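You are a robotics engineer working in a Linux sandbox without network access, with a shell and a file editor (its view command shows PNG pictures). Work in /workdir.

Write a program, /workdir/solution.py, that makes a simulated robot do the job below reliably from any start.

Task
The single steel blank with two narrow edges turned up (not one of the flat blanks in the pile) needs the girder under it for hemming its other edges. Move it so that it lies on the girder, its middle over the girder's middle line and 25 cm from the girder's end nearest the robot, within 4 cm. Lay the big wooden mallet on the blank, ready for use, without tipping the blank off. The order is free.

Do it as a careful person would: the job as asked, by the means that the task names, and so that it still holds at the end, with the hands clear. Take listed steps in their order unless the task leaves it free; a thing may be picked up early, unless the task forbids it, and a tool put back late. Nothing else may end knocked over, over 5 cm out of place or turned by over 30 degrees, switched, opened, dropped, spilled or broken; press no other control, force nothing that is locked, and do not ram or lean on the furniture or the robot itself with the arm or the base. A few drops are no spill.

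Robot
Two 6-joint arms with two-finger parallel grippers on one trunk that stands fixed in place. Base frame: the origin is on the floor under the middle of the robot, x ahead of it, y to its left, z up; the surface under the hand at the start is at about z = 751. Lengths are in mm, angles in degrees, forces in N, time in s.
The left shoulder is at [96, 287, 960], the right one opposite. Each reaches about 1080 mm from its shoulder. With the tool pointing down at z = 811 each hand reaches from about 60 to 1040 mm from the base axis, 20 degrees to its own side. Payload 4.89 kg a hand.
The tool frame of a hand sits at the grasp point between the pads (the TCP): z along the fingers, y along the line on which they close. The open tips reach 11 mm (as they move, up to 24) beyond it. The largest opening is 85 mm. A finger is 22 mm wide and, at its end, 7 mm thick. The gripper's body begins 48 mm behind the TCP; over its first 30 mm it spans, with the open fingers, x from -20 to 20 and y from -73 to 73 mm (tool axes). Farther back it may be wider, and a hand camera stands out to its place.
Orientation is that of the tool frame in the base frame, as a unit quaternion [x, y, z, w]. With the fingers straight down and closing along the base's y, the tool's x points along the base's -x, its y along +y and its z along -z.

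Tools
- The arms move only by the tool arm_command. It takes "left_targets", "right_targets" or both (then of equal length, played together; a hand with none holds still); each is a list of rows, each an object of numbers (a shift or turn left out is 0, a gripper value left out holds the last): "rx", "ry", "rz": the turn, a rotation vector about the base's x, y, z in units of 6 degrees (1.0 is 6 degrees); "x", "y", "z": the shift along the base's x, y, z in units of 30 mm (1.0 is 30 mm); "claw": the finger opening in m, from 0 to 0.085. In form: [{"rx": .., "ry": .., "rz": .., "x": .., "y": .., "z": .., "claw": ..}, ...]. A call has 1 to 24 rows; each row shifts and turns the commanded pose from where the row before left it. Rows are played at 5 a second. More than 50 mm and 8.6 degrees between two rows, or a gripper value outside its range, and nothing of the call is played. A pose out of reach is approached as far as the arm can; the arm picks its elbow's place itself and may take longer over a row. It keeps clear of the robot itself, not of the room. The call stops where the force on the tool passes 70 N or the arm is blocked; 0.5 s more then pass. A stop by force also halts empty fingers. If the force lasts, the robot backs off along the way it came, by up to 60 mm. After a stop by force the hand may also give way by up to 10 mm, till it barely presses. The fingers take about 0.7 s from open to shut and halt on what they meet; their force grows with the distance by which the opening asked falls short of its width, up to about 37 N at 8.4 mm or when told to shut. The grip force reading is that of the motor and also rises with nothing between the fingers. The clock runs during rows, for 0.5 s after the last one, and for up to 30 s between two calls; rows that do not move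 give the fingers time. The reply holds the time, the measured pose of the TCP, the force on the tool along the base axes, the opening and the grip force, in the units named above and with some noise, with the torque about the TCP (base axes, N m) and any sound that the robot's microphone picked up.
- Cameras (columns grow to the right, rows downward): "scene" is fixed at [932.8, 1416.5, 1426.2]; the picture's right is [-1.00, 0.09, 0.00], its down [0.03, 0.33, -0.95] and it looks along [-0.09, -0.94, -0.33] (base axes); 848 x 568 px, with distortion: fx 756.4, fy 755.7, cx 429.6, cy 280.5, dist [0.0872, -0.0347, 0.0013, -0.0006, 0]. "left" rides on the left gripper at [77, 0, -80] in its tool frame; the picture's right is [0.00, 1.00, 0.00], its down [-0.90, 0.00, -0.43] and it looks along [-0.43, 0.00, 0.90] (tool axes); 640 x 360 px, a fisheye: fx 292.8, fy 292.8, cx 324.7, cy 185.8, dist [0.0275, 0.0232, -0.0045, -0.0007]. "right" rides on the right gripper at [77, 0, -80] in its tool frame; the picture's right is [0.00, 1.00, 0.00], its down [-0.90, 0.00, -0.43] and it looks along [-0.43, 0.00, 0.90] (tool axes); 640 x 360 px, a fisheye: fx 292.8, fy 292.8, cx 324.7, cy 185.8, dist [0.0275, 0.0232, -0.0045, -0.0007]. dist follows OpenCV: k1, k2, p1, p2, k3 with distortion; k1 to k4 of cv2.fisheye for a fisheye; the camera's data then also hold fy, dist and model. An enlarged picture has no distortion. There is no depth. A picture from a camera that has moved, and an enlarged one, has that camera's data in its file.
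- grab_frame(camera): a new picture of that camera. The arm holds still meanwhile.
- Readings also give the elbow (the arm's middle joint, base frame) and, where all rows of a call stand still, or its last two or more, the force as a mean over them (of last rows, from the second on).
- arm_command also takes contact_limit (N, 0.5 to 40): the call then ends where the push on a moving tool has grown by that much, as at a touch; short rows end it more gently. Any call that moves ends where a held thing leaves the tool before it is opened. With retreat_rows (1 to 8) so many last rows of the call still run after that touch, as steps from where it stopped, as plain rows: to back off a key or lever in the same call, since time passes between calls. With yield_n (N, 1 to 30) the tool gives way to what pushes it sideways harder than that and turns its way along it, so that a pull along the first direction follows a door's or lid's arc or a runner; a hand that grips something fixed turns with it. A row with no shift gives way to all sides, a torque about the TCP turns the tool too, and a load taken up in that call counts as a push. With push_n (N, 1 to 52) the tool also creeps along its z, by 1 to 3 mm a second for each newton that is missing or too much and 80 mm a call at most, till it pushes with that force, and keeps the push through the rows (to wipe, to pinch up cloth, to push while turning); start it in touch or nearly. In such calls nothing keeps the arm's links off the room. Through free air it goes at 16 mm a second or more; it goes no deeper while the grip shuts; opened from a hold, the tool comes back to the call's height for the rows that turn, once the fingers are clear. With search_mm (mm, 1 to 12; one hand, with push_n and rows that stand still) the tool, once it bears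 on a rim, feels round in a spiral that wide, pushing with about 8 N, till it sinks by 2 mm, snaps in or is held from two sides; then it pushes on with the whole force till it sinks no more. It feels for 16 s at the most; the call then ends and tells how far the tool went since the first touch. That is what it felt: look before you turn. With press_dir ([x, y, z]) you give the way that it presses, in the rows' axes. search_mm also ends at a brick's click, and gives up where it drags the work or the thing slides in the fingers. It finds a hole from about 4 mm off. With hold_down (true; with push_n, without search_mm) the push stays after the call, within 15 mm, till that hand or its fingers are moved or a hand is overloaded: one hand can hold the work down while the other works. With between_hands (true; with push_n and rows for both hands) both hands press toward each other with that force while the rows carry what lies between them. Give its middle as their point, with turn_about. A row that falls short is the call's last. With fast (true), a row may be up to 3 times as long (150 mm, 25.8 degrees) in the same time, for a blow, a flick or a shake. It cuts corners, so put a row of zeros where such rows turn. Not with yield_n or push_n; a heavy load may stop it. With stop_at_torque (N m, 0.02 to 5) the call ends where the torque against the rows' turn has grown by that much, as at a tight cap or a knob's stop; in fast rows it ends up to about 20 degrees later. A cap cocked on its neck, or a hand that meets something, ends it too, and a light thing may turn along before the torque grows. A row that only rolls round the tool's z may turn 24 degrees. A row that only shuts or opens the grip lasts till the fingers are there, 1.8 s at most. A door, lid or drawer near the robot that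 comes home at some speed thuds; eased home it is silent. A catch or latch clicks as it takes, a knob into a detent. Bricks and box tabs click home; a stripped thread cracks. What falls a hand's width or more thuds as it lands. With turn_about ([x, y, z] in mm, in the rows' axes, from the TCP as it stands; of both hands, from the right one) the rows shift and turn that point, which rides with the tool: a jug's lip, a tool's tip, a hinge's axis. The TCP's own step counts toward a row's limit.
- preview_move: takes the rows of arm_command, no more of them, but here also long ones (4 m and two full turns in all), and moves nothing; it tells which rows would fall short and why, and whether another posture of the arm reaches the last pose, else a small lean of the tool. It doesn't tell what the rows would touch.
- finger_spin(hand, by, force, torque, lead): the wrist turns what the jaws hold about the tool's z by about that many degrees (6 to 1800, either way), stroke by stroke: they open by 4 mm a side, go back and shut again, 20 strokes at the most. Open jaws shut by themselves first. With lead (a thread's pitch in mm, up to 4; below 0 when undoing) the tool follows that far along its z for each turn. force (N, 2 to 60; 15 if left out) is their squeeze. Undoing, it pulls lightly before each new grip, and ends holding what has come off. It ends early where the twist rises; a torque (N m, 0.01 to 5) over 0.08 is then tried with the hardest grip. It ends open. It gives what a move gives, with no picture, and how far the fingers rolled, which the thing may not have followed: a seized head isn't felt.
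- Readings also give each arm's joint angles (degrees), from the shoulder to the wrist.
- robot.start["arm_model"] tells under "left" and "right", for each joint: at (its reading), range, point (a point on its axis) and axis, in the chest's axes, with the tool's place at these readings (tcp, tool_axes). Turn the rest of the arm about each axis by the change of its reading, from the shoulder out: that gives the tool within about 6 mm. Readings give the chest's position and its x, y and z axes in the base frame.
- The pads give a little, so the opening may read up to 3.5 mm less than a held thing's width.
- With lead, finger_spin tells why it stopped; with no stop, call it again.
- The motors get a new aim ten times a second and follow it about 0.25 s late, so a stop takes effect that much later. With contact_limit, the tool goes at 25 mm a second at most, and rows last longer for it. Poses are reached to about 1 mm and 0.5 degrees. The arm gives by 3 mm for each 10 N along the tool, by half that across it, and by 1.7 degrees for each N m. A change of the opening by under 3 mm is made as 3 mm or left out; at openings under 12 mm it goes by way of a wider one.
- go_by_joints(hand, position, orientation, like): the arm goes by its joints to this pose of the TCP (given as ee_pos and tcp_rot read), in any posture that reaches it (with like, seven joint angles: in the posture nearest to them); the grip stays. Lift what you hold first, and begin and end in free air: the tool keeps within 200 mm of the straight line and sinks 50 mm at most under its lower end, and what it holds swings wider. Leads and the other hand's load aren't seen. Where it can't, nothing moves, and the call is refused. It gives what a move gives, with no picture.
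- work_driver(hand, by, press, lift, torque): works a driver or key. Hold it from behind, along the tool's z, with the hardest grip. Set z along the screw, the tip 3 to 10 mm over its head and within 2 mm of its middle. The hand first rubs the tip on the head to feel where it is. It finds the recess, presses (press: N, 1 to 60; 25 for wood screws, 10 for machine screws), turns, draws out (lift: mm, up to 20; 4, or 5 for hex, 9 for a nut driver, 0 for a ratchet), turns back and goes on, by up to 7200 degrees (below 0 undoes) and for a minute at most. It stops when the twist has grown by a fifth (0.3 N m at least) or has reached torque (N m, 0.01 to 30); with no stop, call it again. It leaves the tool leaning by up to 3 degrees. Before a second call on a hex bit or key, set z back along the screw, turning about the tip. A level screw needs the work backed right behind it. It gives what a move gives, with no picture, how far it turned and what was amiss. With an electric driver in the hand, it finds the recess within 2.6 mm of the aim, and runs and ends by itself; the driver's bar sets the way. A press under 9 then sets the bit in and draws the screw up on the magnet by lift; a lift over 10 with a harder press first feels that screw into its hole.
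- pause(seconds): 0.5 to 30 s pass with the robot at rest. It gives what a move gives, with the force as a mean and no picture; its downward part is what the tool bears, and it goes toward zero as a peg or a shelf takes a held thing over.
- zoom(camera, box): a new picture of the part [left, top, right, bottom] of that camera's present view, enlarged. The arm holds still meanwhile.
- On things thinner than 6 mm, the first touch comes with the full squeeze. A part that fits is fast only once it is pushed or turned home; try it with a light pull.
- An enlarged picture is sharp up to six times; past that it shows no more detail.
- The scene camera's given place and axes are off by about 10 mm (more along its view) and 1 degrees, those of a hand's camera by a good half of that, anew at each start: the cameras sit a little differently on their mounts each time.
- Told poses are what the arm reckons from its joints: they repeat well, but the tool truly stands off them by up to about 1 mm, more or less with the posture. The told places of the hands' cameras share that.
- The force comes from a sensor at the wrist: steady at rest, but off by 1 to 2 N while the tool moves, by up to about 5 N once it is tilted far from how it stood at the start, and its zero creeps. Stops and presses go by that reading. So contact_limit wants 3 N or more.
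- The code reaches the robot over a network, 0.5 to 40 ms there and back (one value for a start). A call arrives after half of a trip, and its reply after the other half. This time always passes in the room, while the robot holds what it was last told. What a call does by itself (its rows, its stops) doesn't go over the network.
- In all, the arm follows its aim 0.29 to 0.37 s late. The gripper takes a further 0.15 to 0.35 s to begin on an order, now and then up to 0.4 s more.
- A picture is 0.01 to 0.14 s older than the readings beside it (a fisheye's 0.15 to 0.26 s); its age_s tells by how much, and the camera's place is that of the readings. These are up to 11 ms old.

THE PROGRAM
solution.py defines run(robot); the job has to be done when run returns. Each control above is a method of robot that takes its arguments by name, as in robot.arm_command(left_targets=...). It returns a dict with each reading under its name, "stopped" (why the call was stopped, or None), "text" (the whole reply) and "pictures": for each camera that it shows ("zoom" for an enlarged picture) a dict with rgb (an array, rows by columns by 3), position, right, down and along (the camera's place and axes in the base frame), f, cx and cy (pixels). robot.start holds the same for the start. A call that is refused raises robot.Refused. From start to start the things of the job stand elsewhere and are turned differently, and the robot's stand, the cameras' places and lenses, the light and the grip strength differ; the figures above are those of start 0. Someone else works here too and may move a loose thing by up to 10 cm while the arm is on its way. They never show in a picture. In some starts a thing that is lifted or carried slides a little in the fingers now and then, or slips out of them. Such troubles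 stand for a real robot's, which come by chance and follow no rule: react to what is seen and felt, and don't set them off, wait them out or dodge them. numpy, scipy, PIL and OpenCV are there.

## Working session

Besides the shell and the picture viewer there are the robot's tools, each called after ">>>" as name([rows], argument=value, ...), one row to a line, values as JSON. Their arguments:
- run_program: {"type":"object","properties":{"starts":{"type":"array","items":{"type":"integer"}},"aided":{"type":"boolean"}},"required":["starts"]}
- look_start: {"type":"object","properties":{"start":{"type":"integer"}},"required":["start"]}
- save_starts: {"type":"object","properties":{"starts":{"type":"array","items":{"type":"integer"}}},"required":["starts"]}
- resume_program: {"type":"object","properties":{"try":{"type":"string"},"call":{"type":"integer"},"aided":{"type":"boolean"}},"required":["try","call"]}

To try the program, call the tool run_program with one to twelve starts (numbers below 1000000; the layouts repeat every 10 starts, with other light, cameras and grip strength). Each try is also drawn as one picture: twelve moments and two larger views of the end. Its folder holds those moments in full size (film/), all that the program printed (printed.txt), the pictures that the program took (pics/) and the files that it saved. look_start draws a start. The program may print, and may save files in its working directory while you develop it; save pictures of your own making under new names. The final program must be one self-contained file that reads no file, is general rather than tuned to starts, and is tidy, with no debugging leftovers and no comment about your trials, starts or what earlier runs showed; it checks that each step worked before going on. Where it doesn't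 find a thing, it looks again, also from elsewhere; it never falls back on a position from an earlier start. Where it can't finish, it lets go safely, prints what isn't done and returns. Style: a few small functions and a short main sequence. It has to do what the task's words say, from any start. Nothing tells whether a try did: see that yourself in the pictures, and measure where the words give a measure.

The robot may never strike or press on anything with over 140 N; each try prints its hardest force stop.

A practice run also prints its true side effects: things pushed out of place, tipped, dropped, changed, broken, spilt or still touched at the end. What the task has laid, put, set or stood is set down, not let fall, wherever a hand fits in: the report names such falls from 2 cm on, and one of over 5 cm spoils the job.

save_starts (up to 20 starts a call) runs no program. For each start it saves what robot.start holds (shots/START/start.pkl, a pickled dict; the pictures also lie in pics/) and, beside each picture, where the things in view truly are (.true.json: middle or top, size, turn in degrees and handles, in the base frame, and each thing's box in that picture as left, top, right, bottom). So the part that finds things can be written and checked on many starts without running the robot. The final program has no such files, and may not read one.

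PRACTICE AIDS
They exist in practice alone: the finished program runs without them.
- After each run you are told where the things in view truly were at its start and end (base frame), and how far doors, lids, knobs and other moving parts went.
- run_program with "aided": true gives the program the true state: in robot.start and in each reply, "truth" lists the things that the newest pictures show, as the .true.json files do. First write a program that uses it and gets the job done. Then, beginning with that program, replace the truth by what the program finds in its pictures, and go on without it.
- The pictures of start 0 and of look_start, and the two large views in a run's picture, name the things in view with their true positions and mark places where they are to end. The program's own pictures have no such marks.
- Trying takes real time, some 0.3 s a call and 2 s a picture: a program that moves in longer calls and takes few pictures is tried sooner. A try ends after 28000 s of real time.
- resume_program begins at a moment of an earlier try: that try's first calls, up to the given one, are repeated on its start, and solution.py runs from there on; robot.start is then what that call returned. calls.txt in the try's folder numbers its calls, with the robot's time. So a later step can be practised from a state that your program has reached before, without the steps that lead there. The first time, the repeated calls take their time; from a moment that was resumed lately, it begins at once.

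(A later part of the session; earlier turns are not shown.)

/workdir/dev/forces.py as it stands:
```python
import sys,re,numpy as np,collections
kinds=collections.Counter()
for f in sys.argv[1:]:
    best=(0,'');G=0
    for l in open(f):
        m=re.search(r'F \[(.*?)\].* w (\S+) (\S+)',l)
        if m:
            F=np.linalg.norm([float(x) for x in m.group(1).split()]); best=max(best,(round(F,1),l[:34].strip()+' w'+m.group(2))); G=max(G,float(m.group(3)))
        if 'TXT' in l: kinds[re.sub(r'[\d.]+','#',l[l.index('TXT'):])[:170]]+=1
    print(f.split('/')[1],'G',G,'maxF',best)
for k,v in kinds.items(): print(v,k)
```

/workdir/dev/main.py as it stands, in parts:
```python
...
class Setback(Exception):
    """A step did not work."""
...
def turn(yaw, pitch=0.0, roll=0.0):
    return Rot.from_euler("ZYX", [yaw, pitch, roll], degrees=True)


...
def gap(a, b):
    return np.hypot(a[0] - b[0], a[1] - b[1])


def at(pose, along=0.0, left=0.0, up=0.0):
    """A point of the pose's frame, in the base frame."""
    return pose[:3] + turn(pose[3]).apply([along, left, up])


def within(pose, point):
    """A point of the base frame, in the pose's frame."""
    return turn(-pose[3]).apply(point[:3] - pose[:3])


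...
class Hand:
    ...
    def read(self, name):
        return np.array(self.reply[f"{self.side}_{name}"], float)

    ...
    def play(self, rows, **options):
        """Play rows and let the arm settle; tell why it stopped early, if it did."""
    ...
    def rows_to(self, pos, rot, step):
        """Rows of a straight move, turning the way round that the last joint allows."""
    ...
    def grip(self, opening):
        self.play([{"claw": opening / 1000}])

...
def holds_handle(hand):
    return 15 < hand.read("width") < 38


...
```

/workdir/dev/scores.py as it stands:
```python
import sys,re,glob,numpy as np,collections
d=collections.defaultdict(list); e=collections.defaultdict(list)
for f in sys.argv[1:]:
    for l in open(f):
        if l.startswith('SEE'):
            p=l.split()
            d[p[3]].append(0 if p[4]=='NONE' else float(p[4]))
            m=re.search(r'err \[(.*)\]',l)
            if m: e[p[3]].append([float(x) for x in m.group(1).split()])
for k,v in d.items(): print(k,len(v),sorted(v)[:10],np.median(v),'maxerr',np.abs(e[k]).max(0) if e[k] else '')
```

>>> run_program(starts=[100,101,102,103,104,105,106,107,108,109])

```text
start 100: the program ran to its end; ended at 268 s after 120 calls; force stops 0; side effects: none; picture: runs/011_start100/film.png
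truly, at the start (base frame, mm): half-hemmed blank middle [982.0, 394.0, 932.0], turned -84.0 degrees; steel girder middle [1313.0, 243.0, 840.0], turned -88.0 degrees; wooden mallet middle [533.0, -301.0, 783.0], turned 1.0 degrees; lock end hem of the half-hemmed blank middle [763.0, 372.0, 932.0], turned to -0.0 degrees (shut 0.0, open 90.0); lock end flange of the half-hemmed blank middle [792.0, 375.0, 932.0], turned to -0.0 degrees (shut 0.0, open 90.0)
truly, at the end (base frame, mm): half-hemmed blank middle [768.0, 213.0, 929.0], turned -95.0 degrees; steel girder middle [1313.0, 243.0, 840.0], turned -88.0 degrees; wooden mallet middle [768.0, 221.0, 962.0], turned 2.0 degrees; lock end hem of the half-hemmed blank middle [548.0, 231.0, 929.0], turned to 0.0 degrees (shut 0.0, open 90.0); lock end flange of the half-hemmed blank middle [577.0, 229.0, 929.0], turned to -0.2 degrees (shut 0.0, open 90.0)
truly, parts that move: lock end hem of the half-hemmed blank turns from 0 (shut) to 90 (open) degrees: -0 at the start, -0 to -0 on the way, 0 at the end; lock end flange of the half-hemmed blank turns from 0 (shut) to 90 (open) degrees: -0 at the start, -0.2 to -0 on the way, -0.2 at the end; left side flange of the half-hemmed blank turns from 0 (shut) to 90 (open) degrees: -0 at the start, -0 to -0 on the way, -0 at the end; left side hem of the half-hemmed blank turns from 0 (shut) to 90 (open) degrees: 138 at the start, 138 to 138 on the way, 138 at the end; right side flange of the half-hemmed blank turns from 0 (shut) to 90 (open) degrees: 0 at the start, 0 to 0 on the way, -0 at the end; right side hem of the half-hemmed blank turns from 0 (shut) to 90 (open) degrees: 62 at the start, 62 to 62 on the way, 62 at the end; lock end hem of the first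 blank turns from 0 (shut) to 90 (open) degrees: 0 at the start, 0 to 0 on the way, 0 at the end; lock end flange of the first blank turns from 0 (shut) to 90 (open) degrees: 0 at the start, 0 to 0 on the way, 0 at the end
The blank lies in its place.
The mallet lies on it.

start 101: the program ran to its end; ended at 216 s after 96 calls; force stops 0; side effects: none; picture: runs/011_start101/film.png
truly, at the start (base frame, mm): half-hemmed blank middle [969.0, 251.0, 929.0], turned -85.0 degrees; steel girder middle [1298.0, 98.0, 836.0], turned -88.0 degrees; wooden mallet middle [696.0, -613.0, 778.0], turned 110.0 degrees; lock end hem of the half-hemmed blank middle [749.0, 231.0, 929.0], turned to -0.0 degrees (shut 0.0, open 90.0); lock end flange of the half-hemmed blank middle [778.0, 234.0, 929.0], turned to -0.0 degrees (shut 0.0, open 90.0)
truly, at the end (base frame, mm): half-hemmed blank middle [751.0, 74.0, 925.0], turned -94.0 degrees; steel girder middle [1298.0, 98.0, 836.0], turned -88.0 degrees; wooden mallet middle [749.0, 72.0, 956.0], turned 2.0 degrees
truly, parts that move: lock end hem of the half-hemmed blank turns from 0 (shut) to 90 (open) degrees: -0 at the start, -0 to -0 on the way, 0 at the end; lock end flange of the half-hemmed blank turns from 0 (shut) to 90 (open) degrees: -0 at the start, -0.2 to -0 on the way, -0.1 at the end; left side hem of the half-hemmed blank turns from 0 (shut) to 90 (open) degrees: 138 at the start, 138 to 138 on the way, 138 at the end; left side flange of the half-hemmed blank turns from 0 (shut) to 90 (open) degrees: -0 at the start, -0 to -0 on the way, -0 at the end; lock end hem of the first blank turns from 0 (shut) to 90 (open) degrees: 0 at the start, 0 to 0 on the way, 0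 at the end; lock end flange of the first blank turns from 0 (shut) to 90 (open) degrees: 0 at the start, 0 to 0 on the way, 0 at the end; lock end hem of the sixth blank turns from 0 (shut) to 90 (open) degrees: 0 at the start, 0 to 0 on the way, 0 at the end; right side flange of the half-hemmed blank turns from 0 (shut) to 90 (open) degrees: 0 at the start, 0 to 0 on the way, -0 at the end
The blank lies in its place.
The mallet lies on it.

start 102: the program ran to its end; ended at 278 s after 121 calls; force stops 0; side effects: none; picture: runs/011_start102/film.png
truly, at the start (base frame, mm): half-hemmed blank middle [1042.0, 397.0, 932.0], turned -81.0 degrees; steel girder middle [1381.0, 268.0, 839.0], turned -84.0 degrees; wooden mallet middle [922.0, -281.0, 783.0], turned -156.0 degrees; lock end hem of the half-hemmed blank middle [824.0, 361.0, 932.0], turned to -0.0 degrees (shut 0.0, open 90.0); lock end flange of the half-hemmed blank middle [853.0, 366.0, 932.0], turned to -0.0 degrees (shut 0.0, open 90.0)
truly, at the end (base frame, mm): half-hemmed blank middle [833.0, 200.0, 928.0], turned -91.0 degrees; steel girder middle [1381.0, 268.0, 839.0], turned -84.0 degrees; wooden mallet middle [830.0, 209.0, 961.0], turned 7.0 degrees
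truly, parts that move: lock end hem of the half-hemmed blank turns from 0 (shut) to 90 (open) degrees: -0 at the start, -0 to -0 on the way, -0 at the end; lock end flange of the half-hemmed blank turns from 0 (shut) to 90 (open) degrees: -0 at the start, -0.1 to -0 on the way, -0.1 at the end; left side flange of the half-hemmed blank turns from 0 (shut) to 90 (open) degrees: -0 at the start, -0 to -0 on the way, -0 at the end; left side hem of the half-hemmed blank turns from 0 (shut) to 90 (open) degrees: 138 at the start, 138 to 138 on the way, 138 at the end; lock end hem of the first blank turns from 0 (shut) to 90 (open) degrees: 0 at the start, 0 to 0 on the way, 0 at the end; lock end flange of the first blank turns from 0 (shut) to 90 (open) degrees: 0 at the start, 0 to 0 on the way, 0 at the end; lock end hem of the sixth blank turns from 0 (shut) to 90 (open) degrees: 0 at the start, 0 to 0 on the way, 0 at the end; right side flange of the half-hemmed blank turns from 0 (shut) to 90 (open) degrees: 0 at the start, 0 to 0 on the way, -0 at the end
The blank lies in its place.
The mallet lies on it.

start 103: the program ran to its end; ended at 274 s after 125 calls; force stops 0; side effects: none; picture: runs/011_start103/film.png
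truly, at the start (base frame, mm): half-hemmed blank middle [1062.0, 406.0, 916.0], turned -88.0 degrees; steel girder middle [1381.0, 233.0, 829.0], turned -91.0 degrees; wooden mallet middle [616.0, -394.0, 771.0], turned 44.0 degrees; lock end hem of the half-hemmed blank middle [842.0, 400.0, 916.0], turned to 0.0 degrees (shut 0.0, open 90.0); lock end flange of the half-hemmed blank middle [871.0, 400.0, 916.0], turned to 0.0 degrees (shut 0.0, open 90.0)
truly, at the end (base frame, mm): half-hemmed blank middle [831.0, 234.0, 918.0], turned -99.0 degrees; steel girder middle [1381.0, 233.0, 829.0], turned -91.0 degrees; wooden mallet middle [837.0, 245.0, 949.0], turned -2.0 degrees; lock end hem of the half-hemmed blank middle [612.0, 267.0, 918.0], turned to 0.0 degrees (shut 0.0, open 90.0); lock end flange of the half-hemmed blank middle [641.0, 263.0, 918.0], turned to -0.3 degrees (shut 0.0, open 90.0)
truly, parts that move: lock end hem of the half-hemmed blank turns from 0 (shut) to 90 (open) degrees: 0 at the start, 0 to 0 on the way, 0 at the end; lock end flange of the half-hemmed blank turns from 0 (shut) to 90 (open) degrees: 0 at the start, -0.4 to 0 on the way, -0.3 at the end; left side flange of the half-hemmed blank turns from 0 (shut) to 90 (open) degrees: -0 at the start, -0 to -0 on the way, -0 at the end; left side hem of the half-hemmed blank turns from 0 (shut) to 90 (open) degrees: 138 at the start, 138 to 138 on the way, 138 at the end; lock end hem of the first blank turns from 0 (shut) to 90 (open) degrees: 0 at the start, 0 to 0 on the way, 0 at the end; lock end flange of the first blank turns from 0 (shut) to 90 (open) degrees: 0 at the start, 0 to 0 on the way, 0 at the end; lock end hem of the sixth blank turns from 0 (shut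) to 90 (open) degrees: 0 at the start, 0 to 0 on the way, 0 at the end; right side flange of the half-hemmed blank turns from 0 (shut) to 90 (open) degrees: -0 at the start, -0 to -0 on the way, -0 at the end
The blank lies in its place.
The mallet lies on it.

start 104: the program ran to its end; ended at 271 s after 119 calls; force stops 0; side effects: none; picture: runs/011_start104/film.png
truly, at the start (base frame, mm): half-hemmed blank middle [982.0, 381.0, 926.0], turned -90.0 degrees; steel girder middle [1297.0, 200.0, 841.0], turned -93.0 degrees; wooden mallet middle [692.0, -350.0, 782.0], turned -179.0 degrees; lock end hem of the half-hemmed blank middle [761.0, 380.0, 926.0], turned to 0.0 degrees (shut 0.0, open 90.0); lock end flange of the half-hemmed blank middle [791.0, 380.0, 926.0], turned to 0.0 degrees (shut 0.0, open 90.0)
truly, at the end (base frame, mm): half-hemmed blank middle [749.0, 218.0, 930.0], turned -100.0 degrees; steel girder middle [1297.0, 200.0, 841.0], turned -93.0 degrees; wooden mallet middle [744.0, 227.0, 960.0], turned -4.0 degrees; lock end hem of the half-hemmed blank middle [532.0, 257.0, 930.0], turned to 0.0 degrees (shut 0.0, open 90.0); lock end flange of the half-hemmed blank middle [560.0, 252.0, 930.0], turned to -0.2 degrees (shut 0.0, open 90.0)
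truly, parts that move: lock end hem of the half-hemmed blank turns from 0 (shut) to 90 (open) degrees: 0 at the start, 0 to 0 on the way, 0 at the end; lock end flange of the half-hemmed blank turns from 0 (shut) to 90 (open) degrees: 0 at the start, -0.2 to 0 on the way, -0.2 at the end; left side flange of the half-hemmed blank turns from 0 (shut) to 90 (open) degrees: -0 at the start, -0 to -0 on the way, -0 at the end; left side hem of the half-hemmed blank turns from 0 (shut) to 90 (open) degrees: 138 at the start, 138 to 138 on the way, 138 at the end; right side flange of the half-hemmed blank turns from 0 (shut) to 90 (open) degrees: -0 at the start, -0 to -0 on the way, -0 at the end; right side hem of the half-hemmed blank turns from 0 (shut) to 90 (open) degrees: 62 at the start, 62 to 62 on the way, 62 at the end; lock end flange of the first blank turns from 0 (shut) to 90 (open) degrees: 0 at the start, 0 to 0 on the way, 0 at the end; lock end hem of the sixth blank turns from 0 (shut) to 90 (open) degrees: 0 at the start, 0 to 0 on the way, 0 at the end
The blank lies in its place.
The mallet lies on it.

start 105: the program ran to its end; ended at 269 s after 120 calls; force stops 0; side effects: none; picture: runs/011_start105/film.png
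truly, at the start (base frame, mm): half-hemmed blank middle [1025.0, 419.0, 926.0], turned -80.0 degrees; steel girder middle [1365.0, 292.0, 837.0], turned -83.0 degrees; wooden mallet middle [599.0, -368.0, 780.0], turned 19.0 degrees; lock end hem of the half-hemmed blank middle [808.0, 382.0, 926.0], turned to 0.0 degrees (shut 0.0, open 90.0); lock end flange of the half-hemmed blank middle [836.0, 387.0, 926.0], turned to 0.0 degrees (shut 0.0, open 90.0)
truly, at the end (base frame, mm): half-hemmed blank middle [824.0, 220.0, 926.0], turned -91.0 degrees; steel girder middle [1365.0, 292.0, 837.0], turned -83.0 degrees; wooden mallet middle [823.0, 224.0, 958.0], turned 6.0 degrees; lock end hem of the half-hemmed blank middle [603.0, 225.0, 926.0], turned to 0.0 degrees (shut 0.0, open 90.0)
truly, parts that move: lock end hem of the half-hemmed blank turns from 0 (shut) to 90 (open) degrees: 0 at the start, 0 to 0 on the way, 0 at the end; lock end flange of the half-hemmed blank turns from 0 (shut) to 90 (open) degrees: 0 at the start, -0.1 to 0 on the way, -0.1 at the end; left side flange of the half-hemmed blank turns from 0 (shut) to 90 (open) degrees: -0 at the start, -0 to -0 on the way, -0 at the end; left side hem of the half-hemmed blank turns from 0 (shut) to 90 (open) degrees: 138 at the start, 138 to 138 on the way, 138 at the end; lock end hem of the first blank turns from 0 (shut) to 90 (open) degrees: 0 at the start, 0 to 0 on the way, 0 at the end; lock end flange of the first blank turns from 0 (shut) to 90 (open) degrees: 0 at the start, 0 to 0 on the way, 0 at the end; lock end hem of the sixth blank turns from 0 (shut) to 90 (open) degrees: 0 at the start, 0 to 0 on the way, 0 at the end; right side flange of the half-hemmed blank turns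 from 0 (shut) to 90 (open) degrees: -0 at the start, -0 to -0 on the way, -0 at the end
The blank lies in its place.
The mallet lies on it.

start 106: the program ran to its end; ended at 269 s after 121 calls; force stops 0; side effects: none; picture: runs/011_start106/film.png
truly, at the start (base frame, mm): half-hemmed blank middle [1045.0, 410.0, 932.0], turned -83.0 degrees; steel girder middle [1378.0, 266.0, 847.0], turned -86.0 degrees; wooden mallet middle [832.0, -399.0, 790.0], turned 160.0 degrees
truly, at the end (base frame, mm): half-hemmed blank middle [835.0, 226.0, 936.0], turned -94.0 degrees; steel girder middle [1378.0, 266.0, 847.0], turned -86.0 degrees; wooden mallet middle [825.0, 224.0, 969.0], turned 3.0 degrees; lock end hem of the half-hemmed blank middle [614.0, 240.0, 936.0], turned to 0.0 degrees (shut 0.0, open 90.0); lock end flange of the half-hemmed blank middle [643.0, 238.0, 936.0], turned to -0.2 degrees (shut 0.0, open 90.0)
truly, parts that move: lock end hem of the half-hemmed blank turns from 0 (shut) to 90 (open) degrees: 0 at the start, 0 to 0 on the way, 0 at the end; lock end flange of the half-hemmed blank turns from 0 (shut) to 90 (open) degrees: 0 at the start, -0.2 to 0 on the way, -0.2 at the end; left side flange of the half-hemmed blank turns from 0 (shut) to 90 (open) degrees: -0 at the start, -0 to -0 on the way, -0 at the end; left side hem of the half-hemmed blank turns from 0 (shut) to 90 (open) degrees: 138 at the start, 138 to 138 on the way, 138 at the end; lock end flange of the first blank turns from 0 (shut) to 90 (open) degrees: 0 at the start, 0 to 0 on the way, 0 at the end; lock end hem of the sixth blank turns from 0 (shut) to 90 (open) degrees: 0 at the start, 0 to 0 on the way, 0 at the end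; right side flange of the half-hemmed blank turns from 0 (shut) to 90 (open) degrees: -0 at the start, -0 to -0 on the way, -0 at the end; right side hem of the half-hemmed blank turns from 0 (shut) to 90 (open) degrees: 62 at the start, 62 to 62 on the way, 62 at the end
The blank lies in its place.
The mallet lies on it.

start 107: the program ran to its end; ended at 276 s after 121 calls; force stops 0; side effects: none; picture: runs/011_start107/film.png
truly, at the start (base frame, mm): half-hemmed blank middle [962.0, 116.0, 924.0], turned -85.0 degrees; steel girder middle [1290.0, -38.0, 837.0], turned -88.0 degrees; wooden mallet middle [743.0, -546.0, 781.0], turned 161.0 degrees; lock end hem of the half-hemmed blank middle [742.0, 96.0, 924.0], turned to 0.0 degrees (shut 0.0, open 90.0); lock end flange of the half-hemmed blank middle [771.0, 99.0, 924.0], turned to 0.0 degrees (shut 0.0, open 90.0)
truly, at the end (base frame, mm): half-hemmed blank middle [739.0, -67.0, 926.0], turned -95.0 degrees; steel girder middle [1290.0, -38.0, 837.0], turned -88.0 degrees; wooden mallet middle [736.0, -57.0, 959.0], turned 1.0 degrees
truly, parts that move: lock end hem of the half-hemmed blank turns from 0 (shut) to 90 (open) degrees: 0 at the start, 0 to 0 on the way, 0 at the end; lock end flange of the half-hemmed blank turns from 0 (shut) to 90 (open) degrees: 0 at the start, -0.2 to 0 on the way, -0.2 at the end; right side hem of the half-hemmed blank turns from 0 (shut) to 90 (open) degrees: 62 at the start, 62 to 62 on the way, 62 at the end; right side flange of the half-hemmed blank turns from 0 (shut) to 90 (open) degrees: -0 at the start, -0 to -0 on the way, -0 at the end; left side hem of the half-hemmed blank turns from 0 (shut) to 90 (open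) degrees: 138 at the start, 138 to 138 on the way, 138 at the end; left side flange of the half-hemmed blank turns from 0 (shut) to 90 (open) degrees: -0 at the start, -0 to -0 on the way, -0 at the end; lock end hem of the sixth blank turns from 0 (shut) to 90 (open) degrees: 0 at the start, 0 to 0 on the way, 0 at the end; lock end hem of the fifth blank turns from 0 (shut) to 90 (open) degrees: 0 at the start, 0 to 0 on the way, 0 at the end
The blank lies in its place.
The mallet lies on it.

start 108: the program ran to its end; ended at 282 s after 122 calls; force stops 0; side effects: none; picture: runs/011_start108/film.png
truly, at the start (base frame, mm): half-hemmed blank middle [1024.0, 309.0, 928.0], turned -81.0 degrees; steel girder middle [1363.0, 179.0, 840.0], turned -84.0 degrees; wooden mallet middle [816.0, -375.0, 784.0], turned 171.0 degrees; lock end hem of the half-hemmed blank middle [806.0, 273.0, 928.0], turned to 0.0 degrees (shut 0.0, open 90.0); lock end flange of the half-hemmed blank middle [835.0, 277.0, 928.0], turned to 0.0 degrees (shut 0.0, open 90.0)
truly, at the end (base frame, mm): half-hemmed blank middle [816.0, 112.0, 929.0], turned -92.0 degrees; steel girder middle [1363.0, 179.0, 840.0], turned -84.0 degrees; wooden mallet middle [811.0, 127.0, 962.0], turned 6.0 degrees
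truly, parts that move: lock end hem of the half-hemmed blank turns from 0 (shut) to 90 (open) degrees: 0 at the start, 0 to 0 on the way, 0 at the end; lock end flange of the half-hemmed blank turns from 0 (shut) to 90 (open) degrees: 0 at the start, -0.2 to 0 on the way, -0.2 at the end; left side hem of the half-hemmed blank turns from 0 (shut) to 90 (open) degrees: 138 at the start, 138 to 138 on the way, 138 at the end; left side flange of the half-hemmed blank turns from 0 (shut) to 90 (open) degrees: -0 at the start, -0 to -0 on the way, -0 at the end; lock end hem of the first blank turns from 0 (shut) to 90 (open) degrees: 0 at the start, 0 to 0 on the way, 0 at the end; lock end flange of the first blank turns from 0 (shut) to 90 (open) degrees: 0 at the start, 0 to 0 on the way, 0 at the end; lock end hem of the sixth blank turns from 0 (shut) to 90 (open) degrees: 0 at the start, 0 to 0 on the way, 0 at the end; right side flange of the half-hemmed blank turns from 0 (shut) to 90 (open) degrees: -0 at the start, -0 to -0 on the way, -0 at the end
The blank lies in its place.
The mallet lies on it.

start 109: the program ran to its end; ended at 214 s after 95 calls; force stops 0; side effects: none; picture: runs/011_start109/film.png
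truly, at the start (base frame, mm): half-hemmed blank middle [988.0, 210.0, 942.0], turned -90.0 degrees; steel girder middle [1307.0, -35.0, 839.0], turned -92.0 degrees; wooden mallet middle [629.0, -546.0, 783.0], turned 44.0 degrees; lock end hem of the half-hemmed blank middle [767.0, 209.0, 942.0], turned to -0.0 degrees (shut 0.0, open 90.0)
truly, at the end (base frame, mm): half-hemmed blank middle [766.0, -24.0, 928.0], turned -99.0 degrees; steel girder middle [1307.0, -35.0, 839.0], turned -92.0 degrees; wooden mallet middle [759.0, -21.0, 961.0], turned -2.0 degrees
truly, parts that move: lock end hem of the half-hemmed blank turns from 0 (shut) to 90 (open) degrees: -0 at the start, -0 to -0 on the way, 0 at the end; lock end flange of the half-hemmed blank turns from 0 (shut) to 90 (open) degrees: -0 at the start, -0.2 to -0 on the way, -0.2 at the end; left side hem of the half-hemmed blank turns from 0 (shut) to 90 (open) degrees: 138 at the start, 138 to 138 on the way, 138 at the end; left side flange of the half-hemmed blank turns from 0 (shut) to 90 (open) degrees: -0 at the start, -0 to -0 on the way, -0 at the end; lock end hem of the sixth blank turns from 0 (shut) to 90 (open) degrees: 0 at the start, 0 to 0 on the way, 0 at the end; lock end hem of the fifth blank turns from 0 (shut) to 90 (open) degrees: 0 at the start, 0 to 0 on the way, 0 at the end; lock end hem of the first blank turns from 0 (shut) to 90 (open) degrees: 0 at the start, 0 to 0 on the way, 0 at the end; lock end flange of the first blank turns from 0 (shut) to 90 (open) degrees: 0 at the start, 0 to 0 on the way, 0 at the end
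The blank lies in its place.
The mallet lies on it.
```

```bash
cd /workdir && cat > dev/judge.py <<'E'
"""usage: judge.py start:bx,by,bz:mx,my,mz ...  (true end positions, copied from the run's report)"""
import sys,numpy as np
G={0:(1313,243,840,-88),1:(1298,98,836,-88),2:(1381,268,839,-84),3:(1381,233,829,-91),4:(1297,200,841,-93),5:(1365,292,837,-83),6:(1378,266,847,-86),7:(1290,-38.5,837,-88),8:(1363,179,840,-84),9:(1307,-35,839,-92)}
for a in sys.argv[1:]:
    s,b,m=a.split(':'); g=G[int(s)%10]; b=np.array(b.split(','),float); m=np.array(m.split(','),float); h=np.radians(g[3]+90)
    goal=np.array(g[:2])-550*np.array([np.cos(h),np.sin(h)])
    print(s,'blank off goal %.0f, above top %.1f; mallet off blank middle %.0f, above it %.0f'%(np.hypot(*(b[:2]-goal)),b[2]-g[2]-88.5,np.hypot(*(m[:2]-b[:2])),m[2]-b[2]))
E
python3 dev/judge.py 100:768,213,929:768,221,962 101:751,74,925:749,72,956 102:833,200,928:830,209,961 103:831,234,918:837,245,949 104:749,218,930:744,227,960 105:824,220,926:823,224,958 106:835,226,936:825,224,969 107:739,-67,926:736,-57,959 108:816,112,929:811,127,962 109:766,-24,928:759,-21,961
python3 dev/scores.py runs/011*/log.txt; python3 dev/forces.py runs/011*/log.txt | cut -c1-100; cp dev/main.py dev/main_v1.py; grep blank2 runs/011_start103/log.txt | sed -n 5,8p
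cat > dev/faults.py <<'E'


# ---- development only: forced faults, one per layout
_FAULTS = {0: 'drop_low', 1: 'drop_over_blank', 2: 'drop_high', 3: 'blank_slip', 4: 'false_mallet', 5: 'false_blank', 6: 'blank_turn', 7: 'drop_turning', 8: 'blank_slip_late', 9: 'drop_girder_end'}
_ENDS = [(513, 215), (498, 70), (585, 184), (581, 247), (498, 242), (571, 195), (580, 210), (490, -67), (567, 95), (507, -7)]
_F = dict(kind=None, n=0, girder=None)
_fg = find_girder
def find_girder(left, right):
    g = _fg(left, right); tops = [928.5, 924.5, 927.5, 917.5, 929.5, 925.5, 935.5, 925.5, 928.5, 927.5]
    k = int(np.argmin([gap(g, e) + 5 * abs(g[2] + .5 - t) for e, t in zip(_ENDS, tops)]))
    _F.update(kind=_FAULTS[k], girder=g); print('FAULT', k, _F['kind']); return g
_mv = Hand.move
def _move(s, pos, rot, step=40):
    k, g = _F['kind'], _F['girder']; part = None
    if k and step == 25 and holds_handle(s):
        a, l, u = within(g, pos)
        if k == 'drop_low' and abs(l + 80) < 5 and u < 0: part = 0.45
        if k == 'drop_turning' and abs(l + 400) < 5: part = 0.1
        if k == 'drop_high' and u > 0 and a < 0: part = 0.6
        if k == 'drop_girder_end' and abs(a - 110) < 5: part = 0.95
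        if k == 'drop_over_blank' and a > 200 and u > 0: part = 0.3
    if k and step == 14 and s.read('width') < 10:
        part = {'blank_slip': 0.35, 'blank_slip_late': 0.7}.get(k)
        if k == 'blank_turn':
            _F['kind'] = None; return _mv(s, pos, turn(14) * rot, step)
    if part is None: return _mv(s, pos, rot, step)
    rows = s.rows_to(pos, rot, step); _F['kind'] = None
    s.play(rows[:int(len(rows) * part) + 1]); s.grip(45 if step == 25 else 30)
    raise Setback('forced slip')
Hand.move = _move
_fm = find_mallet
def find_mallet(*a):
    m = _fm(*a)
    if _F['kind'] == 'false_mallet': _F['kind'] = None; m = np.r_[at(m, 90, 10), m[3:]]
    return m
_sb = shift_blank
def shift_blank(left, right, girder, blank):
    if _F['kind'] == 'false_blank': _F['kind'] = None; blank = np.r_[at(blank, 70, -60), blank[3:]]
    return _sb(left, right, girder, blank)
E
cat dev/main.py dev/faults.py dev/probe.py > solution.py
```

```text
100 blank off goal 12, above top 0.5; mallet off blank middle 8, above it 33
101 blank off goal 5, above top 0.5; mallet off blank middle 3, above it 31
102 blank off goal 11, above top 0.5; mallet off blank middle 9, above it 33
103 blank off goal 9, above top 0.5; mallet off blank middle 13, above it 31
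104 blank off goal 11, above top 0.5; mallet off blank middle 10, above it 30
105 blank off goal 7, above top 0.5; mallet off blank middle 4, above it 32
106 blank off goal 6, above top 0.5; mallet off blank middle 10, above it 33
107 blank off goal 9, above top 0.5; mallet off blank middle 10, above it 33
108 blank off goal 10, above top 0.5; mallet off blank middle 16, above it 33
109 blank off goal 12, above top 0.5; mallet off blank middle 8, above it 33
girder2 20 [0.56, 0.6, 0.6, 0.6, 0.6, 0.6, 0.6, 0.61, 0.61, 0.61] 0.61 maxerr 
blank2 89 [0.57, 0.57, 0.58, 0.59, 0.59, 0.59, 0.59, 0.59, 0.59, 0.6] 0.64 maxerr 
mallet2 28 [0.57, 0.59, 0.6, 0.6, 0.61, 0.61, 0.61, 0.61, 0.62, 0.62] 0.64 maxerr 
mallet1 36 [0.54, 0.55, 0.56, 0.56, 0.57, 0.57, 0.57, 0.57, 0.58, 0.59] 0.605 maxerr 
011_start100 G 89.4 maxF (np.float64(9.8), 'l 87.3 [583.8 333.5 964.4] F [-1 w2.0')
011_start101 G 42.9 maxF (np.float64(14.7), 'r 179.2 [ 825.8   74.2 1015.8] F w27.2')
011_start102 G 41.1 maxF (np.float64(10.5), 'l 82.0 [833.9 465.9 961.5] F [-0 w6.5')
011_start103 G 92.1 maxF (np.float64(7.6), 'l 87.8 [659.1 368.8 946.1] F [ 1 w1.5')
011_start104 G 56.2 maxF (np.float64(12.0), 'l 83.4 [780.8 484.6 950. ] F [ w2.1')
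011_start105 G 23.2 maxF (np.float64(19.0), 'r 151.9 [ 671.4 -344.   838.5] F w26.4')
011_start106 G 55.1 maxF (np.float64(11.3), 'r 150.0 [ 764.8 -371.8  849.1] F w26.0')
011_start107 G 46.1 maxF (np.float64(9.6), 'l 86.2 [758.7 204.6 947.4] F [ 1 w4.1')
011_start108 G 71.1 maxF (np.float64(12.1), 'r 173.9 [447.8  11.5 846.4] F [ w27.2')
011_start109 G 59.4 maxF (np.float64(12.9), 'l 86.5 [788.  303.  959.8] F [ - w2.0')
18 TXT', ["stopped in row # (left hand): the force on the tool changed by as much as was asked; the 
10 TXT', ["stopped in row # (right hand): the force on the tool changed by as much as was asked; the
SEE 6 t76.4 blank2  0.62 [1063.8  405.3  924.2    1.9   -1.1    0.4   -1.7] 
SEE 7 t91.8 blank2  0.65 [831.4 233.5 951.  -12.6   0.3  -1.7  -0.2] 
SEE 8 t102.2 blank2  0.64 [834.  233.9 949.7  -9.   -0.1  -0.6   0.1] 
SEE 9 t130.1 blank2  0.68 [835.5 235.3 920.9  -8.8  -0.3   0.1  -0.3] 
```

>>> run_program(starts=[100,101,102,103,104,105,106,107,108,109], aided=true)

```text
start 100: the program ran to its end; ended at 271 s after 124 calls; force stops 0; side effects: none; picture: runs/012_start100/film.png
truly, at the start (base frame, mm): half-hemmed blank middle [982.0, 394.0, 932.0], turned -84.0 degrees; steel girder middle [1313.0, 243.0, 840.0], turned -88.0 degrees; wooden mallet middle [533.0, -301.0, 783.0], turned 1.0 degrees; lock end hem of the half-hemmed blank middle [763.0, 372.0, 932.0], turned to -0.0 degrees (shut 0.0, open 90.0); lock end flange of the half-hemmed blank middle [792.0, 375.0, 932.0], turned to -0.0 degrees (shut 0.0, open 90.0)
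truly, at the end (base frame, mm): half-hemmed blank middle [765.0, 213.0, 929.0], turned -94.0 degrees; steel girder middle [1313.0, 243.0, 840.0], turned -88.0 degrees; wooden mallet middle [765.0, 221.0, 962.0], turned 2.0 degrees; lock end hem of the half-hemmed blank middle [544.0, 229.0, 929.0], turned to 0.0 degrees (shut 0.0, open 90.0); lock end flange of the half-hemmed blank middle [573.0, 227.0, 929.0], turned to -0.2 degrees (shut 0.0, open 90.0); left side hem of the half-hemmed blank middle [778.0, 393.0, 933.0], turned to 138.0 degrees (shut 0.0, open 90.0)
truly, parts that move: lock end hem of the half-hemmed blank turns from 0 (shut) to 90 (open) degrees: -0 at the start, -0 to -0 on the way, 0 at the end; lock end flange of the half-hemmed blank turns from 0 (shut) to 90 (open) degrees: -0 at the start, -0.2 to -0 on the way, -0.2 at the end; left side flange of the half-hemmed blank turns from 0 (shut) to 90 (open) degrees: -0 at the start, -0 to -0 on the way, -0 at the end; left side hem of the half-hemmed blank turns from 0 (shut) to 90 (open) degrees: 138 at the start, 138 to 138 on the way, 138 at the end; right side flange of the half-hemmed blank turns from 0 (shut) to 90 (open) degrees: 0 at the start, 0 to 0 on the way, -0 at the end; right side hem of the half-hemmed blank turns from 0 (shut) to 90 (open) degrees: 62 at the start, 62 to 62 on the way, 62 at the end; lock end hem of the first blank turns from 0 (shut) to 90 (open) degrees: 0 at the start, 0 to 0 on the way, 0 at the end; lock end flange of the first blank turns from 0 (shut) to 90 (open) degrees: 0 at the start, 0 to 0 on the way, 0 at the end
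FAULT 0 drop_low
Setback: forced slip
The blank lies in its place.
The mallet lies on it.

start 101: the program ran to its end; ended at 291 s after 131 calls; force stops 0; side effects: none; picture: runs/012_start101/film.png
truly, at the start (base frame, mm): half-hemmed blank middle [969.0, 251.0, 929.0], turned -85.0 degrees; steel girder middle [1298.0, 98.0, 836.0], turned -88.0 degrees; wooden mallet middle [696.0, -613.0, 778.0], turned 110.0 degrees; lock end hem of the half-hemmed blank middle [749.0, 231.0, 929.0], turned to -0.0 degrees (shut 0.0, open 90.0); lock end flange of the half-hemmed blank middle [778.0, 234.0, 929.0], turned to -0.0 degrees (shut 0.0, open 90.0)
truly, at the end (base frame, mm): half-hemmed blank middle [750.0, 73.0, 925.0], turned -94.0 degrees; steel girder middle [1298.0, 98.0, 836.0], turned -88.0 degrees; wooden mallet middle [744.0, 70.0, 956.0], turned 2.0 degrees
truly, parts that move: lock end hem of the half-hemmed blank turns from 0 (shut) to 90 (open) degrees: -0 at the start, -0 to -0 on the way, -0 at the end; lock end flange of the half-hemmed blank turns from 0 (shut) to 90 (open) degrees: -0 at the start, -0.2 to -0 on the way, 0 at the end; left side hem of the half-hemmed blank turns from 0 (shut) to 90 (open) degrees: 138 at the start, 138 to 138 on the way, 138 at the end; left side flange of the half-hemmed blank turns from 0 (shut) to 90 (open) degrees: -0 at the start, -0 to -0 on the way, -0 at the end; lock end hem of the first blank turns from 0 (shut) to 90 (open) degrees: 0 at the start, 0 to 0 on the way, 0 at the end; lock end flange of the first blank turns from 0 (shut) to 90 (open) degrees: 0 at the start, 0 to 0 on the way, 0 at the end; lock end hem of the sixth blank turns from 0 (shut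) to 90 (open) degrees: 0 at the start, 0 to 0 on the way, 0 at the end; right side flange of the half-hemmed blank turns from 0 (shut) to 90 (open) degrees: 0 at the start, 0 to 0 on the way, -0 at the end
FAULT 1 drop_over_blank
Setback: forced slip
The blank lies in its place.
The mallet lies on it.

start 102: the program ran to its end; ended at 335 s after 145 calls; force stops 0; side effects: none; picture: runs/012_start102/film.png
truly, at the start (base frame, mm): half-hemmed blank middle [1042.0, 397.0, 932.0], turned -81.0 degrees; steel girder middle [1381.0, 268.0, 839.0], turned -84.0 degrees; wooden mallet middle [922.0, -281.0, 783.0], turned -156.0 degrees; lock end hem of the half-hemmed blank middle [824.0, 361.0, 932.0], turned to -0.0 degrees (shut 0.0, open 90.0); lock end flange of the half-hemmed blank middle [853.0, 366.0, 932.0], turned to -0.0 degrees (shut 0.0, open 90.0)
truly, at the end (base frame, mm): half-hemmed blank middle [837.0, 201.0, 928.0], turned -91.0 degrees; steel girder middle [1381.0, 268.0, 839.0], turned -84.0 degrees; wooden mallet middle [834.0, 208.0, 961.0], turned 7.0 degrees
truly, parts that move: lock end hem of the half-hemmed blank turns from 0 (shut) to 90 (open) degrees: -0 at the start, -0 to -0 on the way, -0 at the end; lock end flange of the half-hemmed blank turns from 0 (shut) to 90 (open) degrees: -0 at the start, -0.2 to -0 on the way, -0.2 at the end; left side flange of the half-hemmed blank turns from 0 (shut) to 90 (open) degrees: -0 at the start, -0 to -0 on the way, -0 at the end; left side hem of the half-hemmed blank turns from 0 (shut) to 90 (open) degrees: 138 at the start, 138 to 138 on the way, 138 at the end; lock end hem of the first blank turns from 0 (shut) to 90 (open) degrees: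 0 at the start, 0 to 0 on the way, 0 at the end; lock end flange of the first blank turns from 0 (shut) to 90 (open) degrees: 0 at the start, 0 to 0 on the way, 0 at the end; lock end hem of the sixth blank turns from 0 (shut) to 90 (open) degrees: 0 at the start, 0 to 0 on the way, 0 at the end; right side flange of the half-hemmed blank turns from 0 (shut) to 90 (open) degrees: 0 at the start, 0 to 0 on the way, -0 at the end
FAULT 2 drop_high
Setback: forced slip
The blank lies in its place.
The mallet lies on it.

start 103: the program ran to its end; ended at 686 s after 289 calls; force stops 10, the hardest at 108 N; side effects: none; picture: runs/012_start103/film.png
truly, at the start (base frame, mm): half-hemmed blank middle [1062.0, 406.0, 916.0], turned -88.0 degrees; steel girder middle [1381.0, 233.0, 829.0], turned -91.0 degrees; wooden mallet middle [616.0, -394.0, 771.0], turned 44.0 degrees; lock end hem of the half-hemmed blank middle [842.0, 400.0, 916.0], turned to 0.0 degrees (shut 0.0, open 90.0); lock end flange of the half-hemmed blank middle [871.0, 400.0, 916.0], turned to 0.0 degrees (shut 0.0, open 90.0)
truly, at the end (base frame, mm): half-hemmed blank middle [862.0, 268.0, 918.0], turned -65.0 degrees; steel girder middle [1381.0, 233.0, 829.0], turned -91.0 degrees; wooden mallet middle [616.0, -394.0, 771.0], turned 44.0 degrees
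truly, parts that move: lock end hem of the half-hemmed blank turns from 0 (shut) to 90 (open) degrees: 0 at the start, 0 to 0 on the way, -0 at the end; lock end flange of the half-hemmed blank turns from 0 (shut) to 90 (open) degrees: 0 at the start, -0.1 to 0 on the way, 0 at the end; left side flange of the half-hemmed blank turns from 0 (shut) to 90 (open) degrees: -0 at the start, -0.1 to -0 on the way, -0.1 at the end; left side hem of the half-hemmed blank turns from 0 (shut) to 90 (open) degrees: 138 at the start, 138 to 138 on the way, 138 at the end; lock end hem of the first blank turns from 0 (shut) to 90 (open) degrees: 0 at the start, 0 to 0 on the way, 0 at the end; lock end flange of the first blank turns from 0 (shut) to 90 (open) degrees: 0 at the start, 0 to 0 on the way, 0 at the end; lock end hem of the sixth blank turns from 0 (shut) to 90 (open) degrees: 0 at the start, 0 to 0 on the way, 0 at the end; right side flange of the half-hemmed blank turns from 0 (shut) to 90 (open) degrees: -0 at the start, -0 to -0 on the way, -0 at the end
FAULT 3 blank_slip
Setback: forced slip
Setback: stopped in row 2 (left hand): the force on the tool passed its limit at 105 N (the readings are from after the stop); the commanded pose is now the measured one
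Setback: no free edge of the blank is in reach
Setback: stopped in row 3 (left hand): the force on the tool passed its limit at 88 N (the readings are from after the stop); the commanded pose is now the measured one
Setback: stopped in row 3 (left hand): the force on the tool passed its limit at 108 N (the readings are from after the stop); the commanded pose is now the measured one
Setback: stopped in row 3 (left hand): the force on the tool passed its limit at 89 N (the readings are from after the stop); the commanded pose is now the measured one
Setback: no free edge of the blank is in reach
Setback: stopped in row 13 (left hand): the force on the tool passed its limit at 77 N (the readings are from after the stop); the commanded pose is now the measured one
Setback: stopped in row 13 (left hand): the force on the tool passed its limit at 78 N (the readings are from after the stop); the commanded pose is now the measured one
Setback: stopped in row 13 (left hand): the force on the tool passed its limit at 81 N (the readings are from after the stop); the commanded pose is now the measured one
Setback: stopped in row 13 (left hand): the force on the tool passed its limit at 83 N (the readings are from after the stop); the commanded pose is now the measured one
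Setback: no free edge of the blank is in reach
Setback: no free edge of the blank is in reach
Setback: stopped in row 13 (left hand): the force on the tool passed its limit at 75 N (the readings are from after the stop); the commanded pose is now the measured one
Not done: the blank is not in its place.
Not done: the mallet is not laid on the blank.

start 104: the program ran to its end; ended at 289 s after 130 calls; force stops 0; side effects: none; picture: runs/012_start104/film.png
truly, at the start (base frame, mm): half-hemmed blank middle [982.0, 381.0, 926.0], turned -90.0 degrees; steel girder middle [1297.0, 200.0, 841.0], turned -93.0 degrees; wooden mallet middle [692.0, -350.0, 782.0], turned -179.0 degrees; lock end hem of the half-hemmed blank middle [761.0, 380.0, 926.0], turned to 0.0 degrees (shut 0.0, open 90.0); lock end flange of the half-hemmed blank middle [791.0, 380.0, 926.0], turned to 0.0 degrees (shut 0.0, open 90.0)
truly, at the end (base frame, mm): half-hemmed blank middle [746.0, 214.0, 930.0], turned -101.0 degrees; steel girder middle [1297.0, 200.0, 841.0], turned -93.0 degrees; wooden mallet middle [744.0, 224.0, 960.0], turned -4.0 degrees; lock end hem of the half-hemmed blank middle [529.0, 255.0, 930.0], turned to -0.0 degrees (shut 0.0, open 90.0); lock end flange of the half-hemmed blank middle [557.0, 250.0, 930.0], turned to -0.2 degrees (shut 0.0, open 90.0)
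truly, parts that move: lock end hem of the half-hemmed blank turns from 0 (shut) to 90 (open) degrees: 0 at the start, 0 to 0 on the way, -0 at the end; lock end flange of the half-hemmed blank turns from 0 (shut) to 90 (open) degrees: 0 at the start, -0.2 to 0 on the way, -0.2 at the end; left side flange of the half-hemmed blank turns from 0 (shut) to 90 (open) degrees: -0 at the start, -0 to -0 on the way, -0 at the end; left side hem of the half-hemmed blank turns from 0 (shut) to 90 (open) degrees: 138 at the start, 138 to 138 on the way, 138 at the end; right side flange of the half-hemmed blank turns from 0 (shut) to 90 (open) degrees: -0 at the start, -0 to -0 on the way, -0 at the end; right side hem of the half-hemmed blank turns from 0 (shut) to 90 (open) degrees: 62 at the start, 62 to 62 on the way, 62 at the end; lock end flange of the first blank turns from 0 (shut) to 90 (open) degrees: 0 at the start, 0 to 0 on the way, 0 at the end; lock end hem of the sixth blank turns from 0 (shut) to 90 (open) degrees: 0 at the start, 0 to 0 on the way, 0 at the end
FAULT 4 false_mallet
Setback: the mallet is no longer where it was
The blank lies in its place.
The mallet lies on it.

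start 105: the program ran to its end; ended at 313 s after 137 calls; force stops 0; side effects: none; picture: runs/012_start105/film.png
truly, at the start (base frame, mm): half-hemmed blank middle [1025.0, 419.0, 926.0], turned -80.0 degrees; steel girder middle [1365.0, 292.0, 837.0], turned -83.0 degrees; wooden mallet middle [599.0, -368.0, 780.0], turned 19.0 degrees; lock end hem of the half-hemmed blank middle [808.0, 382.0, 926.0], turned to 0.0 degrees (shut 0.0, open 90.0); lock end flange of the half-hemmed blank middle [836.0, 387.0, 926.0], turned to 0.0 degrees (shut 0.0, open 90.0)
truly, at the end (base frame, mm): half-hemmed blank middle [828.0, 222.0, 926.0], turned -91.0 degrees; steel girder middle [1365.0, 292.0, 837.0], turned -83.0 degrees; wooden mallet middle [821.0, 224.0, 958.0], turned 6.0 degrees; lock end hem of the half-hemmed blank middle [607.0, 226.0, 926.0], turned to 0.0 degrees (shut 0.0, open 90.0)
truly, parts that move: lock end hem of the half-hemmed blank turns from 0 (shut) to 90 (open) degrees: 0 at the start, 0 to 0 on the way, 0 at the end; lock end flange of the half-hemmed blank turns from 0 (shut) to 90 (open) degrees: 0 at the start, -0.1 to 0 on the way, -0 at the end; left side flange of the half-hemmed blank turns from 0 (shut) to 90 (open) degrees: -0 at the start, -0 to -0 on the way, -0 at the end; left side hem of the half-hemmed blank turns from 0 (shut) to 90 (open) degrees: 138 at the start, 138 to 138 on the way, 138 at the end; right side flange of the half-hemmed blank turns from 0 (shut) to 90 (open) degrees: -0 at the start, -0 to -0 on the way, -0 at the end; right side hem of the half-hemmed blank turns from 0 (shut) to 90 (open) degrees: 62 at the start, 62 to 62 on the way, 62 at the end; lock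 end hem of the first blank turns from 0 (shut) to 90 (open) degrees: 0 at the start, 0 to 0 on the way, 0 at the end; lock end flange of the first blank turns from 0 (shut) to 90 (open) degrees: 0 at the start, 0 to 0 on the way, 0 at the end
FAULT 5 false_blank
Setback: the blank is no longer where it was
The blank lies in its place.
The mallet lies on it.

start 106: the program ran to its end; ended at 298 s after 135 calls; force stops 0; side effects: none; picture: runs/012_start106/film.png
truly, at the start (base frame, mm): half-hemmed blank middle [1045.0, 410.0, 932.0], turned -83.0 degrees; steel girder middle [1378.0, 266.0, 847.0], turned -86.0 degrees; wooden mallet middle [832.0, -399.0, 790.0], turned 160.0 degrees
truly, at the end (base frame, mm): half-hemmed blank middle [834.0, 225.0, 936.0], turned -92.0 degrees; steel girder middle [1377.0, 260.0, 847.0], turned -86.0 degrees; wooden mallet middle [824.0, 225.0, 969.0], turned 3.0 degrees; lock end hem of the half-hemmed blank middle [613.0, 233.0, 936.0], turned to 0.0 degrees (shut 0.0, open 90.0); lock end flange of the half-hemmed blank middle [642.0, 232.0, 936.0], turned to -0.5 degrees (shut 0.0, open 90.0)
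truly, parts that move: lock end hem of the half-hemmed blank turns from 0 (shut) to 90 (open) degrees: 0 at the start, 0 to 0 on the way, 0 at the end; lock end flange of the half-hemmed blank turns from 0 (shut) to 90 (open) degrees: 0 at the start, -0.5 to 0 on the way, -0.5 at the end; left side flange of the half-hemmed blank turns from 0 (shut) to 90 (open) degrees: -0 at the start, -0 to -0 on the way, -0 at the end; left side hem of the half-hemmed blank turns from 0 (shut) to 90 (open) degrees: 138 at the start, 138 to 138 on the way, 138 at the end; lock end flange of the first blank turns from 0 (shut) to 90 (open) degrees: 0 at the start, 0 to 0 on the way, 0 at the end; lock end hem of the sixth blank turns from 0 (shut) to 90 (open) degrees: 0 at the start, 0 to 0 on the way, 0 at the end; right side flange of the half-hemmed blank turns from 0 (shut) to 90 (open) degrees: -0 at the start, -0 to -0 on the way, -0 at the end; right side hem of the half-hemmed blank turns from 0 (shut) to 90 (open) degrees: 62 at the start, 62 to 62 on the way, 62 at the end
FAULT 6 blank_turn
The blank lies in its place.
The mallet lies on it.

start 107: the program ran to its end; ended at 264 s after 121 calls; force stops 0; side effects: none; picture: runs/012_start107/film.png
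truly, at the start (base frame, mm): half-hemmed blank middle [962.0, 116.0, 924.0], turned -85.0 degrees; steel girder middle [1290.0, -38.0, 837.0], turned -88.0 degrees; wooden mallet middle [743.0, -546.0, 781.0], turned 161.0 degrees; lock end hem of the half-hemmed blank middle [742.0, 96.0, 924.0], turned to 0.0 degrees (shut 0.0, open 90.0); lock end flange of the half-hemmed blank middle [771.0, 99.0, 924.0], turned to 0.0 degrees (shut 0.0, open 90.0)
truly, at the end (base frame, mm): half-hemmed blank middle [740.0, -67.0, 926.0], turned -95.0 degrees; steel girder middle [1290.0, -38.0, 837.0], turned -88.0 degrees; wooden mallet middle [736.0, -56.0, 959.0], turned 1.0 degrees
truly, parts that move: lock end hem of the half-hemmed blank turns from 0 (shut) to 90 (open) degrees: 0 at the start, 0 to 0 on the way, 0 at the end; lock end flange of the half-hemmed blank turns from 0 (shut) to 90 (open) degrees: 0 at the start, -0.2 to 0 on the way, -0.2 at the end; right side hem of the half-hemmed blank turns from 0 (shut) to 90 (open) degrees: 62 at the start, 62 to 62 on the way, 62 at the end; right side flange of the half-hemmed blank turns from 0 (shut) to 90 (open) degrees: -0 at the start, -0 to -0 on the way, -0 at the end; left side hem of the half-hemmed blank turns from 0 (shut) to 90 (open) degrees: 138 at the start, 138 to 138 on the way, 138 at the end; left side flange of the half-hemmed blank turns from 0 (shut) to 90 (open) degrees: -0 at the start, -0 to -0 on the way, -0 at the end; lock end hem of the sixth blank turns from 0 (shut) to 90 (open) degrees: 0 at the start, 0 to 0 on the way, 0 at the end; lock end hem of the fifth blank turns from 0 (shut) to 90 (open) degrees: 0 at the start, 0 to 0 on the way, 0 at the end
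FAULT 7 drop_turning
Setback: forced slip
The blank lies in its place.
The mallet lies on it.

start 108: the program ran to its end; ended at 338 s after 207 calls; force stops 0; side effects: none; picture: runs/012_start108/film.png
truly, at the start (base frame, mm): half-hemmed blank middle [1024.0, 309.0, 928.0], turned -81.0 degrees; steel girder middle [1363.0, 179.0, 840.0], turned -84.0 degrees; wooden mallet middle [816.0, -375.0, 784.0], turned 171.0 degrees; lock end hem of the half-hemmed blank middle [806.0, 273.0, 928.0], turned to 0.0 degrees (shut 0.0, open 90.0); lock end flange of the half-hemmed blank middle [835.0, 277.0, 928.0], turned to 0.0 degrees (shut 0.0, open 90.0)
truly, at the end (base frame, mm): half-hemmed blank middle [517.0, -86.0, 850.0], turned -123.0 degrees; steel girder middle [1363.0, 179.0, 840.0], turned -84.0 degrees; wooden mallet middle [819.0, -380.0, 784.0], turned 177.0 degrees
truly, parts that move: lock end hem of the half-hemmed blank turns from 0 (shut) to 90 (open) degrees: 0 at the start, 0 to 0 on the way, -0 at the end; lock end flange of the half-hemmed blank turns from 0 (shut) to 90 (open) degrees: 0 at the start, -0.1 to 0 on the way, -0.1 at the end; left side hem of the half-hemmed blank turns from 0 (shut) to 90 (open) degrees: 138 at the start, 138 to 138 on the way, 138 at the end; left side flange of the half-hemmed blank turns from 0 (shut) to 90 (open) degrees: -0 at the start, -0 to -0 on the way, -0 at the end; lock end hem of the first blank turns from 0 (shut) to 90 (open) degrees: 0 at the start, 0 to 0 on the way, 0 at the end; lock end flange of the first blank turns from 0 (shut) to 90 (open) degrees: 0 at the start, 0 to 0 on the way, 0 at the end; lock end hem of the sixth blank turns from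 0 (shut) to 90 (open) degrees: 0 at the start, 0 to 0 on the way, 0 at the end; right side flange of the half-hemmed blank turns from 0 (shut) to 90 (open) degrees: -0 at the start, -0 to -0 on the way, -0 at the end
FAULT 8 blank_slip_late
Setback: forced slip
Setback: the blank was not found
Setback: the blank was not found
Setback: the blank was not found
Setback: the blank was not found
Setback: the blank was not found
Setback: the blank was not found
Setback: the blank was not found
Setback: the blank was not found
Setback: the blank was not found
Setback: the blank was not found
Setback: the blank was not found
Setback: the blank was not found
Setback: the blank was not found
Not done: the blank is not in its place.
Not done: the mallet is not laid on the blank.

start 109: the program ran to its end; ended at 278 s after 124 calls; force stops 0; side effects: none; picture: runs/012_start109/film.png
truly, at the start (base frame, mm): half-hemmed blank middle [988.0, 210.0, 942.0], turned -90.0 degrees; steel girder middle [1307.0, -35.0, 839.0], turned -92.0 degrees; wooden mallet middle [629.0, -546.0, 783.0], turned 44.0 degrees; lock end hem of the half-hemmed blank middle [767.0, 209.0, 942.0], turned to -0.0 degrees (shut 0.0, open 90.0)
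truly, at the end (base frame, mm): half-hemmed blank middle [761.0, -18.0, 928.0], turned -100.0 degrees; steel girder middle [1307.0, -35.0, 839.0], turned -92.0 degrees; wooden mallet middle [756.0, -17.0, 961.0], turned -2.0 degrees
truly, parts that move: lock end hem of the half-hemmed blank turns from 0 (shut) to 90 (open) degrees: -0 at the start, -0 to -0 on the way, -0 at the end; lock end flange of the half-hemmed blank turns from 0 (shut) to 90 (open) degrees: -0 at the start, -0.2 to -0 on the way, 0 at the end; left side hem of the half-hemmed blank turns from 0 (shut) to 90 (open) degrees: 138 at the start, 138 to 138 on the way, 138 at the end; left side flange of the half-hemmed blank turns from 0 (shut) to 90 (open) degrees: -0 at the start, -0 to -0 on the way, -0 at the end; lock end hem of the sixth blank turns from 0 (shut) to 90 (open) degrees: 0 at the start, 0 to 0 on the way, 0 at the end; lock end hem of the fifth blank turns from 0 (shut) to 90 (open) degrees: 0 at the start, 0 to 0 on the way, 0 at the end; lock end hem of the first blank turns from 0 (shut) to 90 (open) degrees: 0 at the start, 0 to 0 on the way, 0 at the end; lock end flange of the first blank turns from 0 (shut) to 90 (open) degrees: 0 at the start, 0 to 0 on the way, 0 at the end
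FAULT 9 drop_girder_end
Setback: forced slip
The blank lies in its place.
The mallet lies on it.
```

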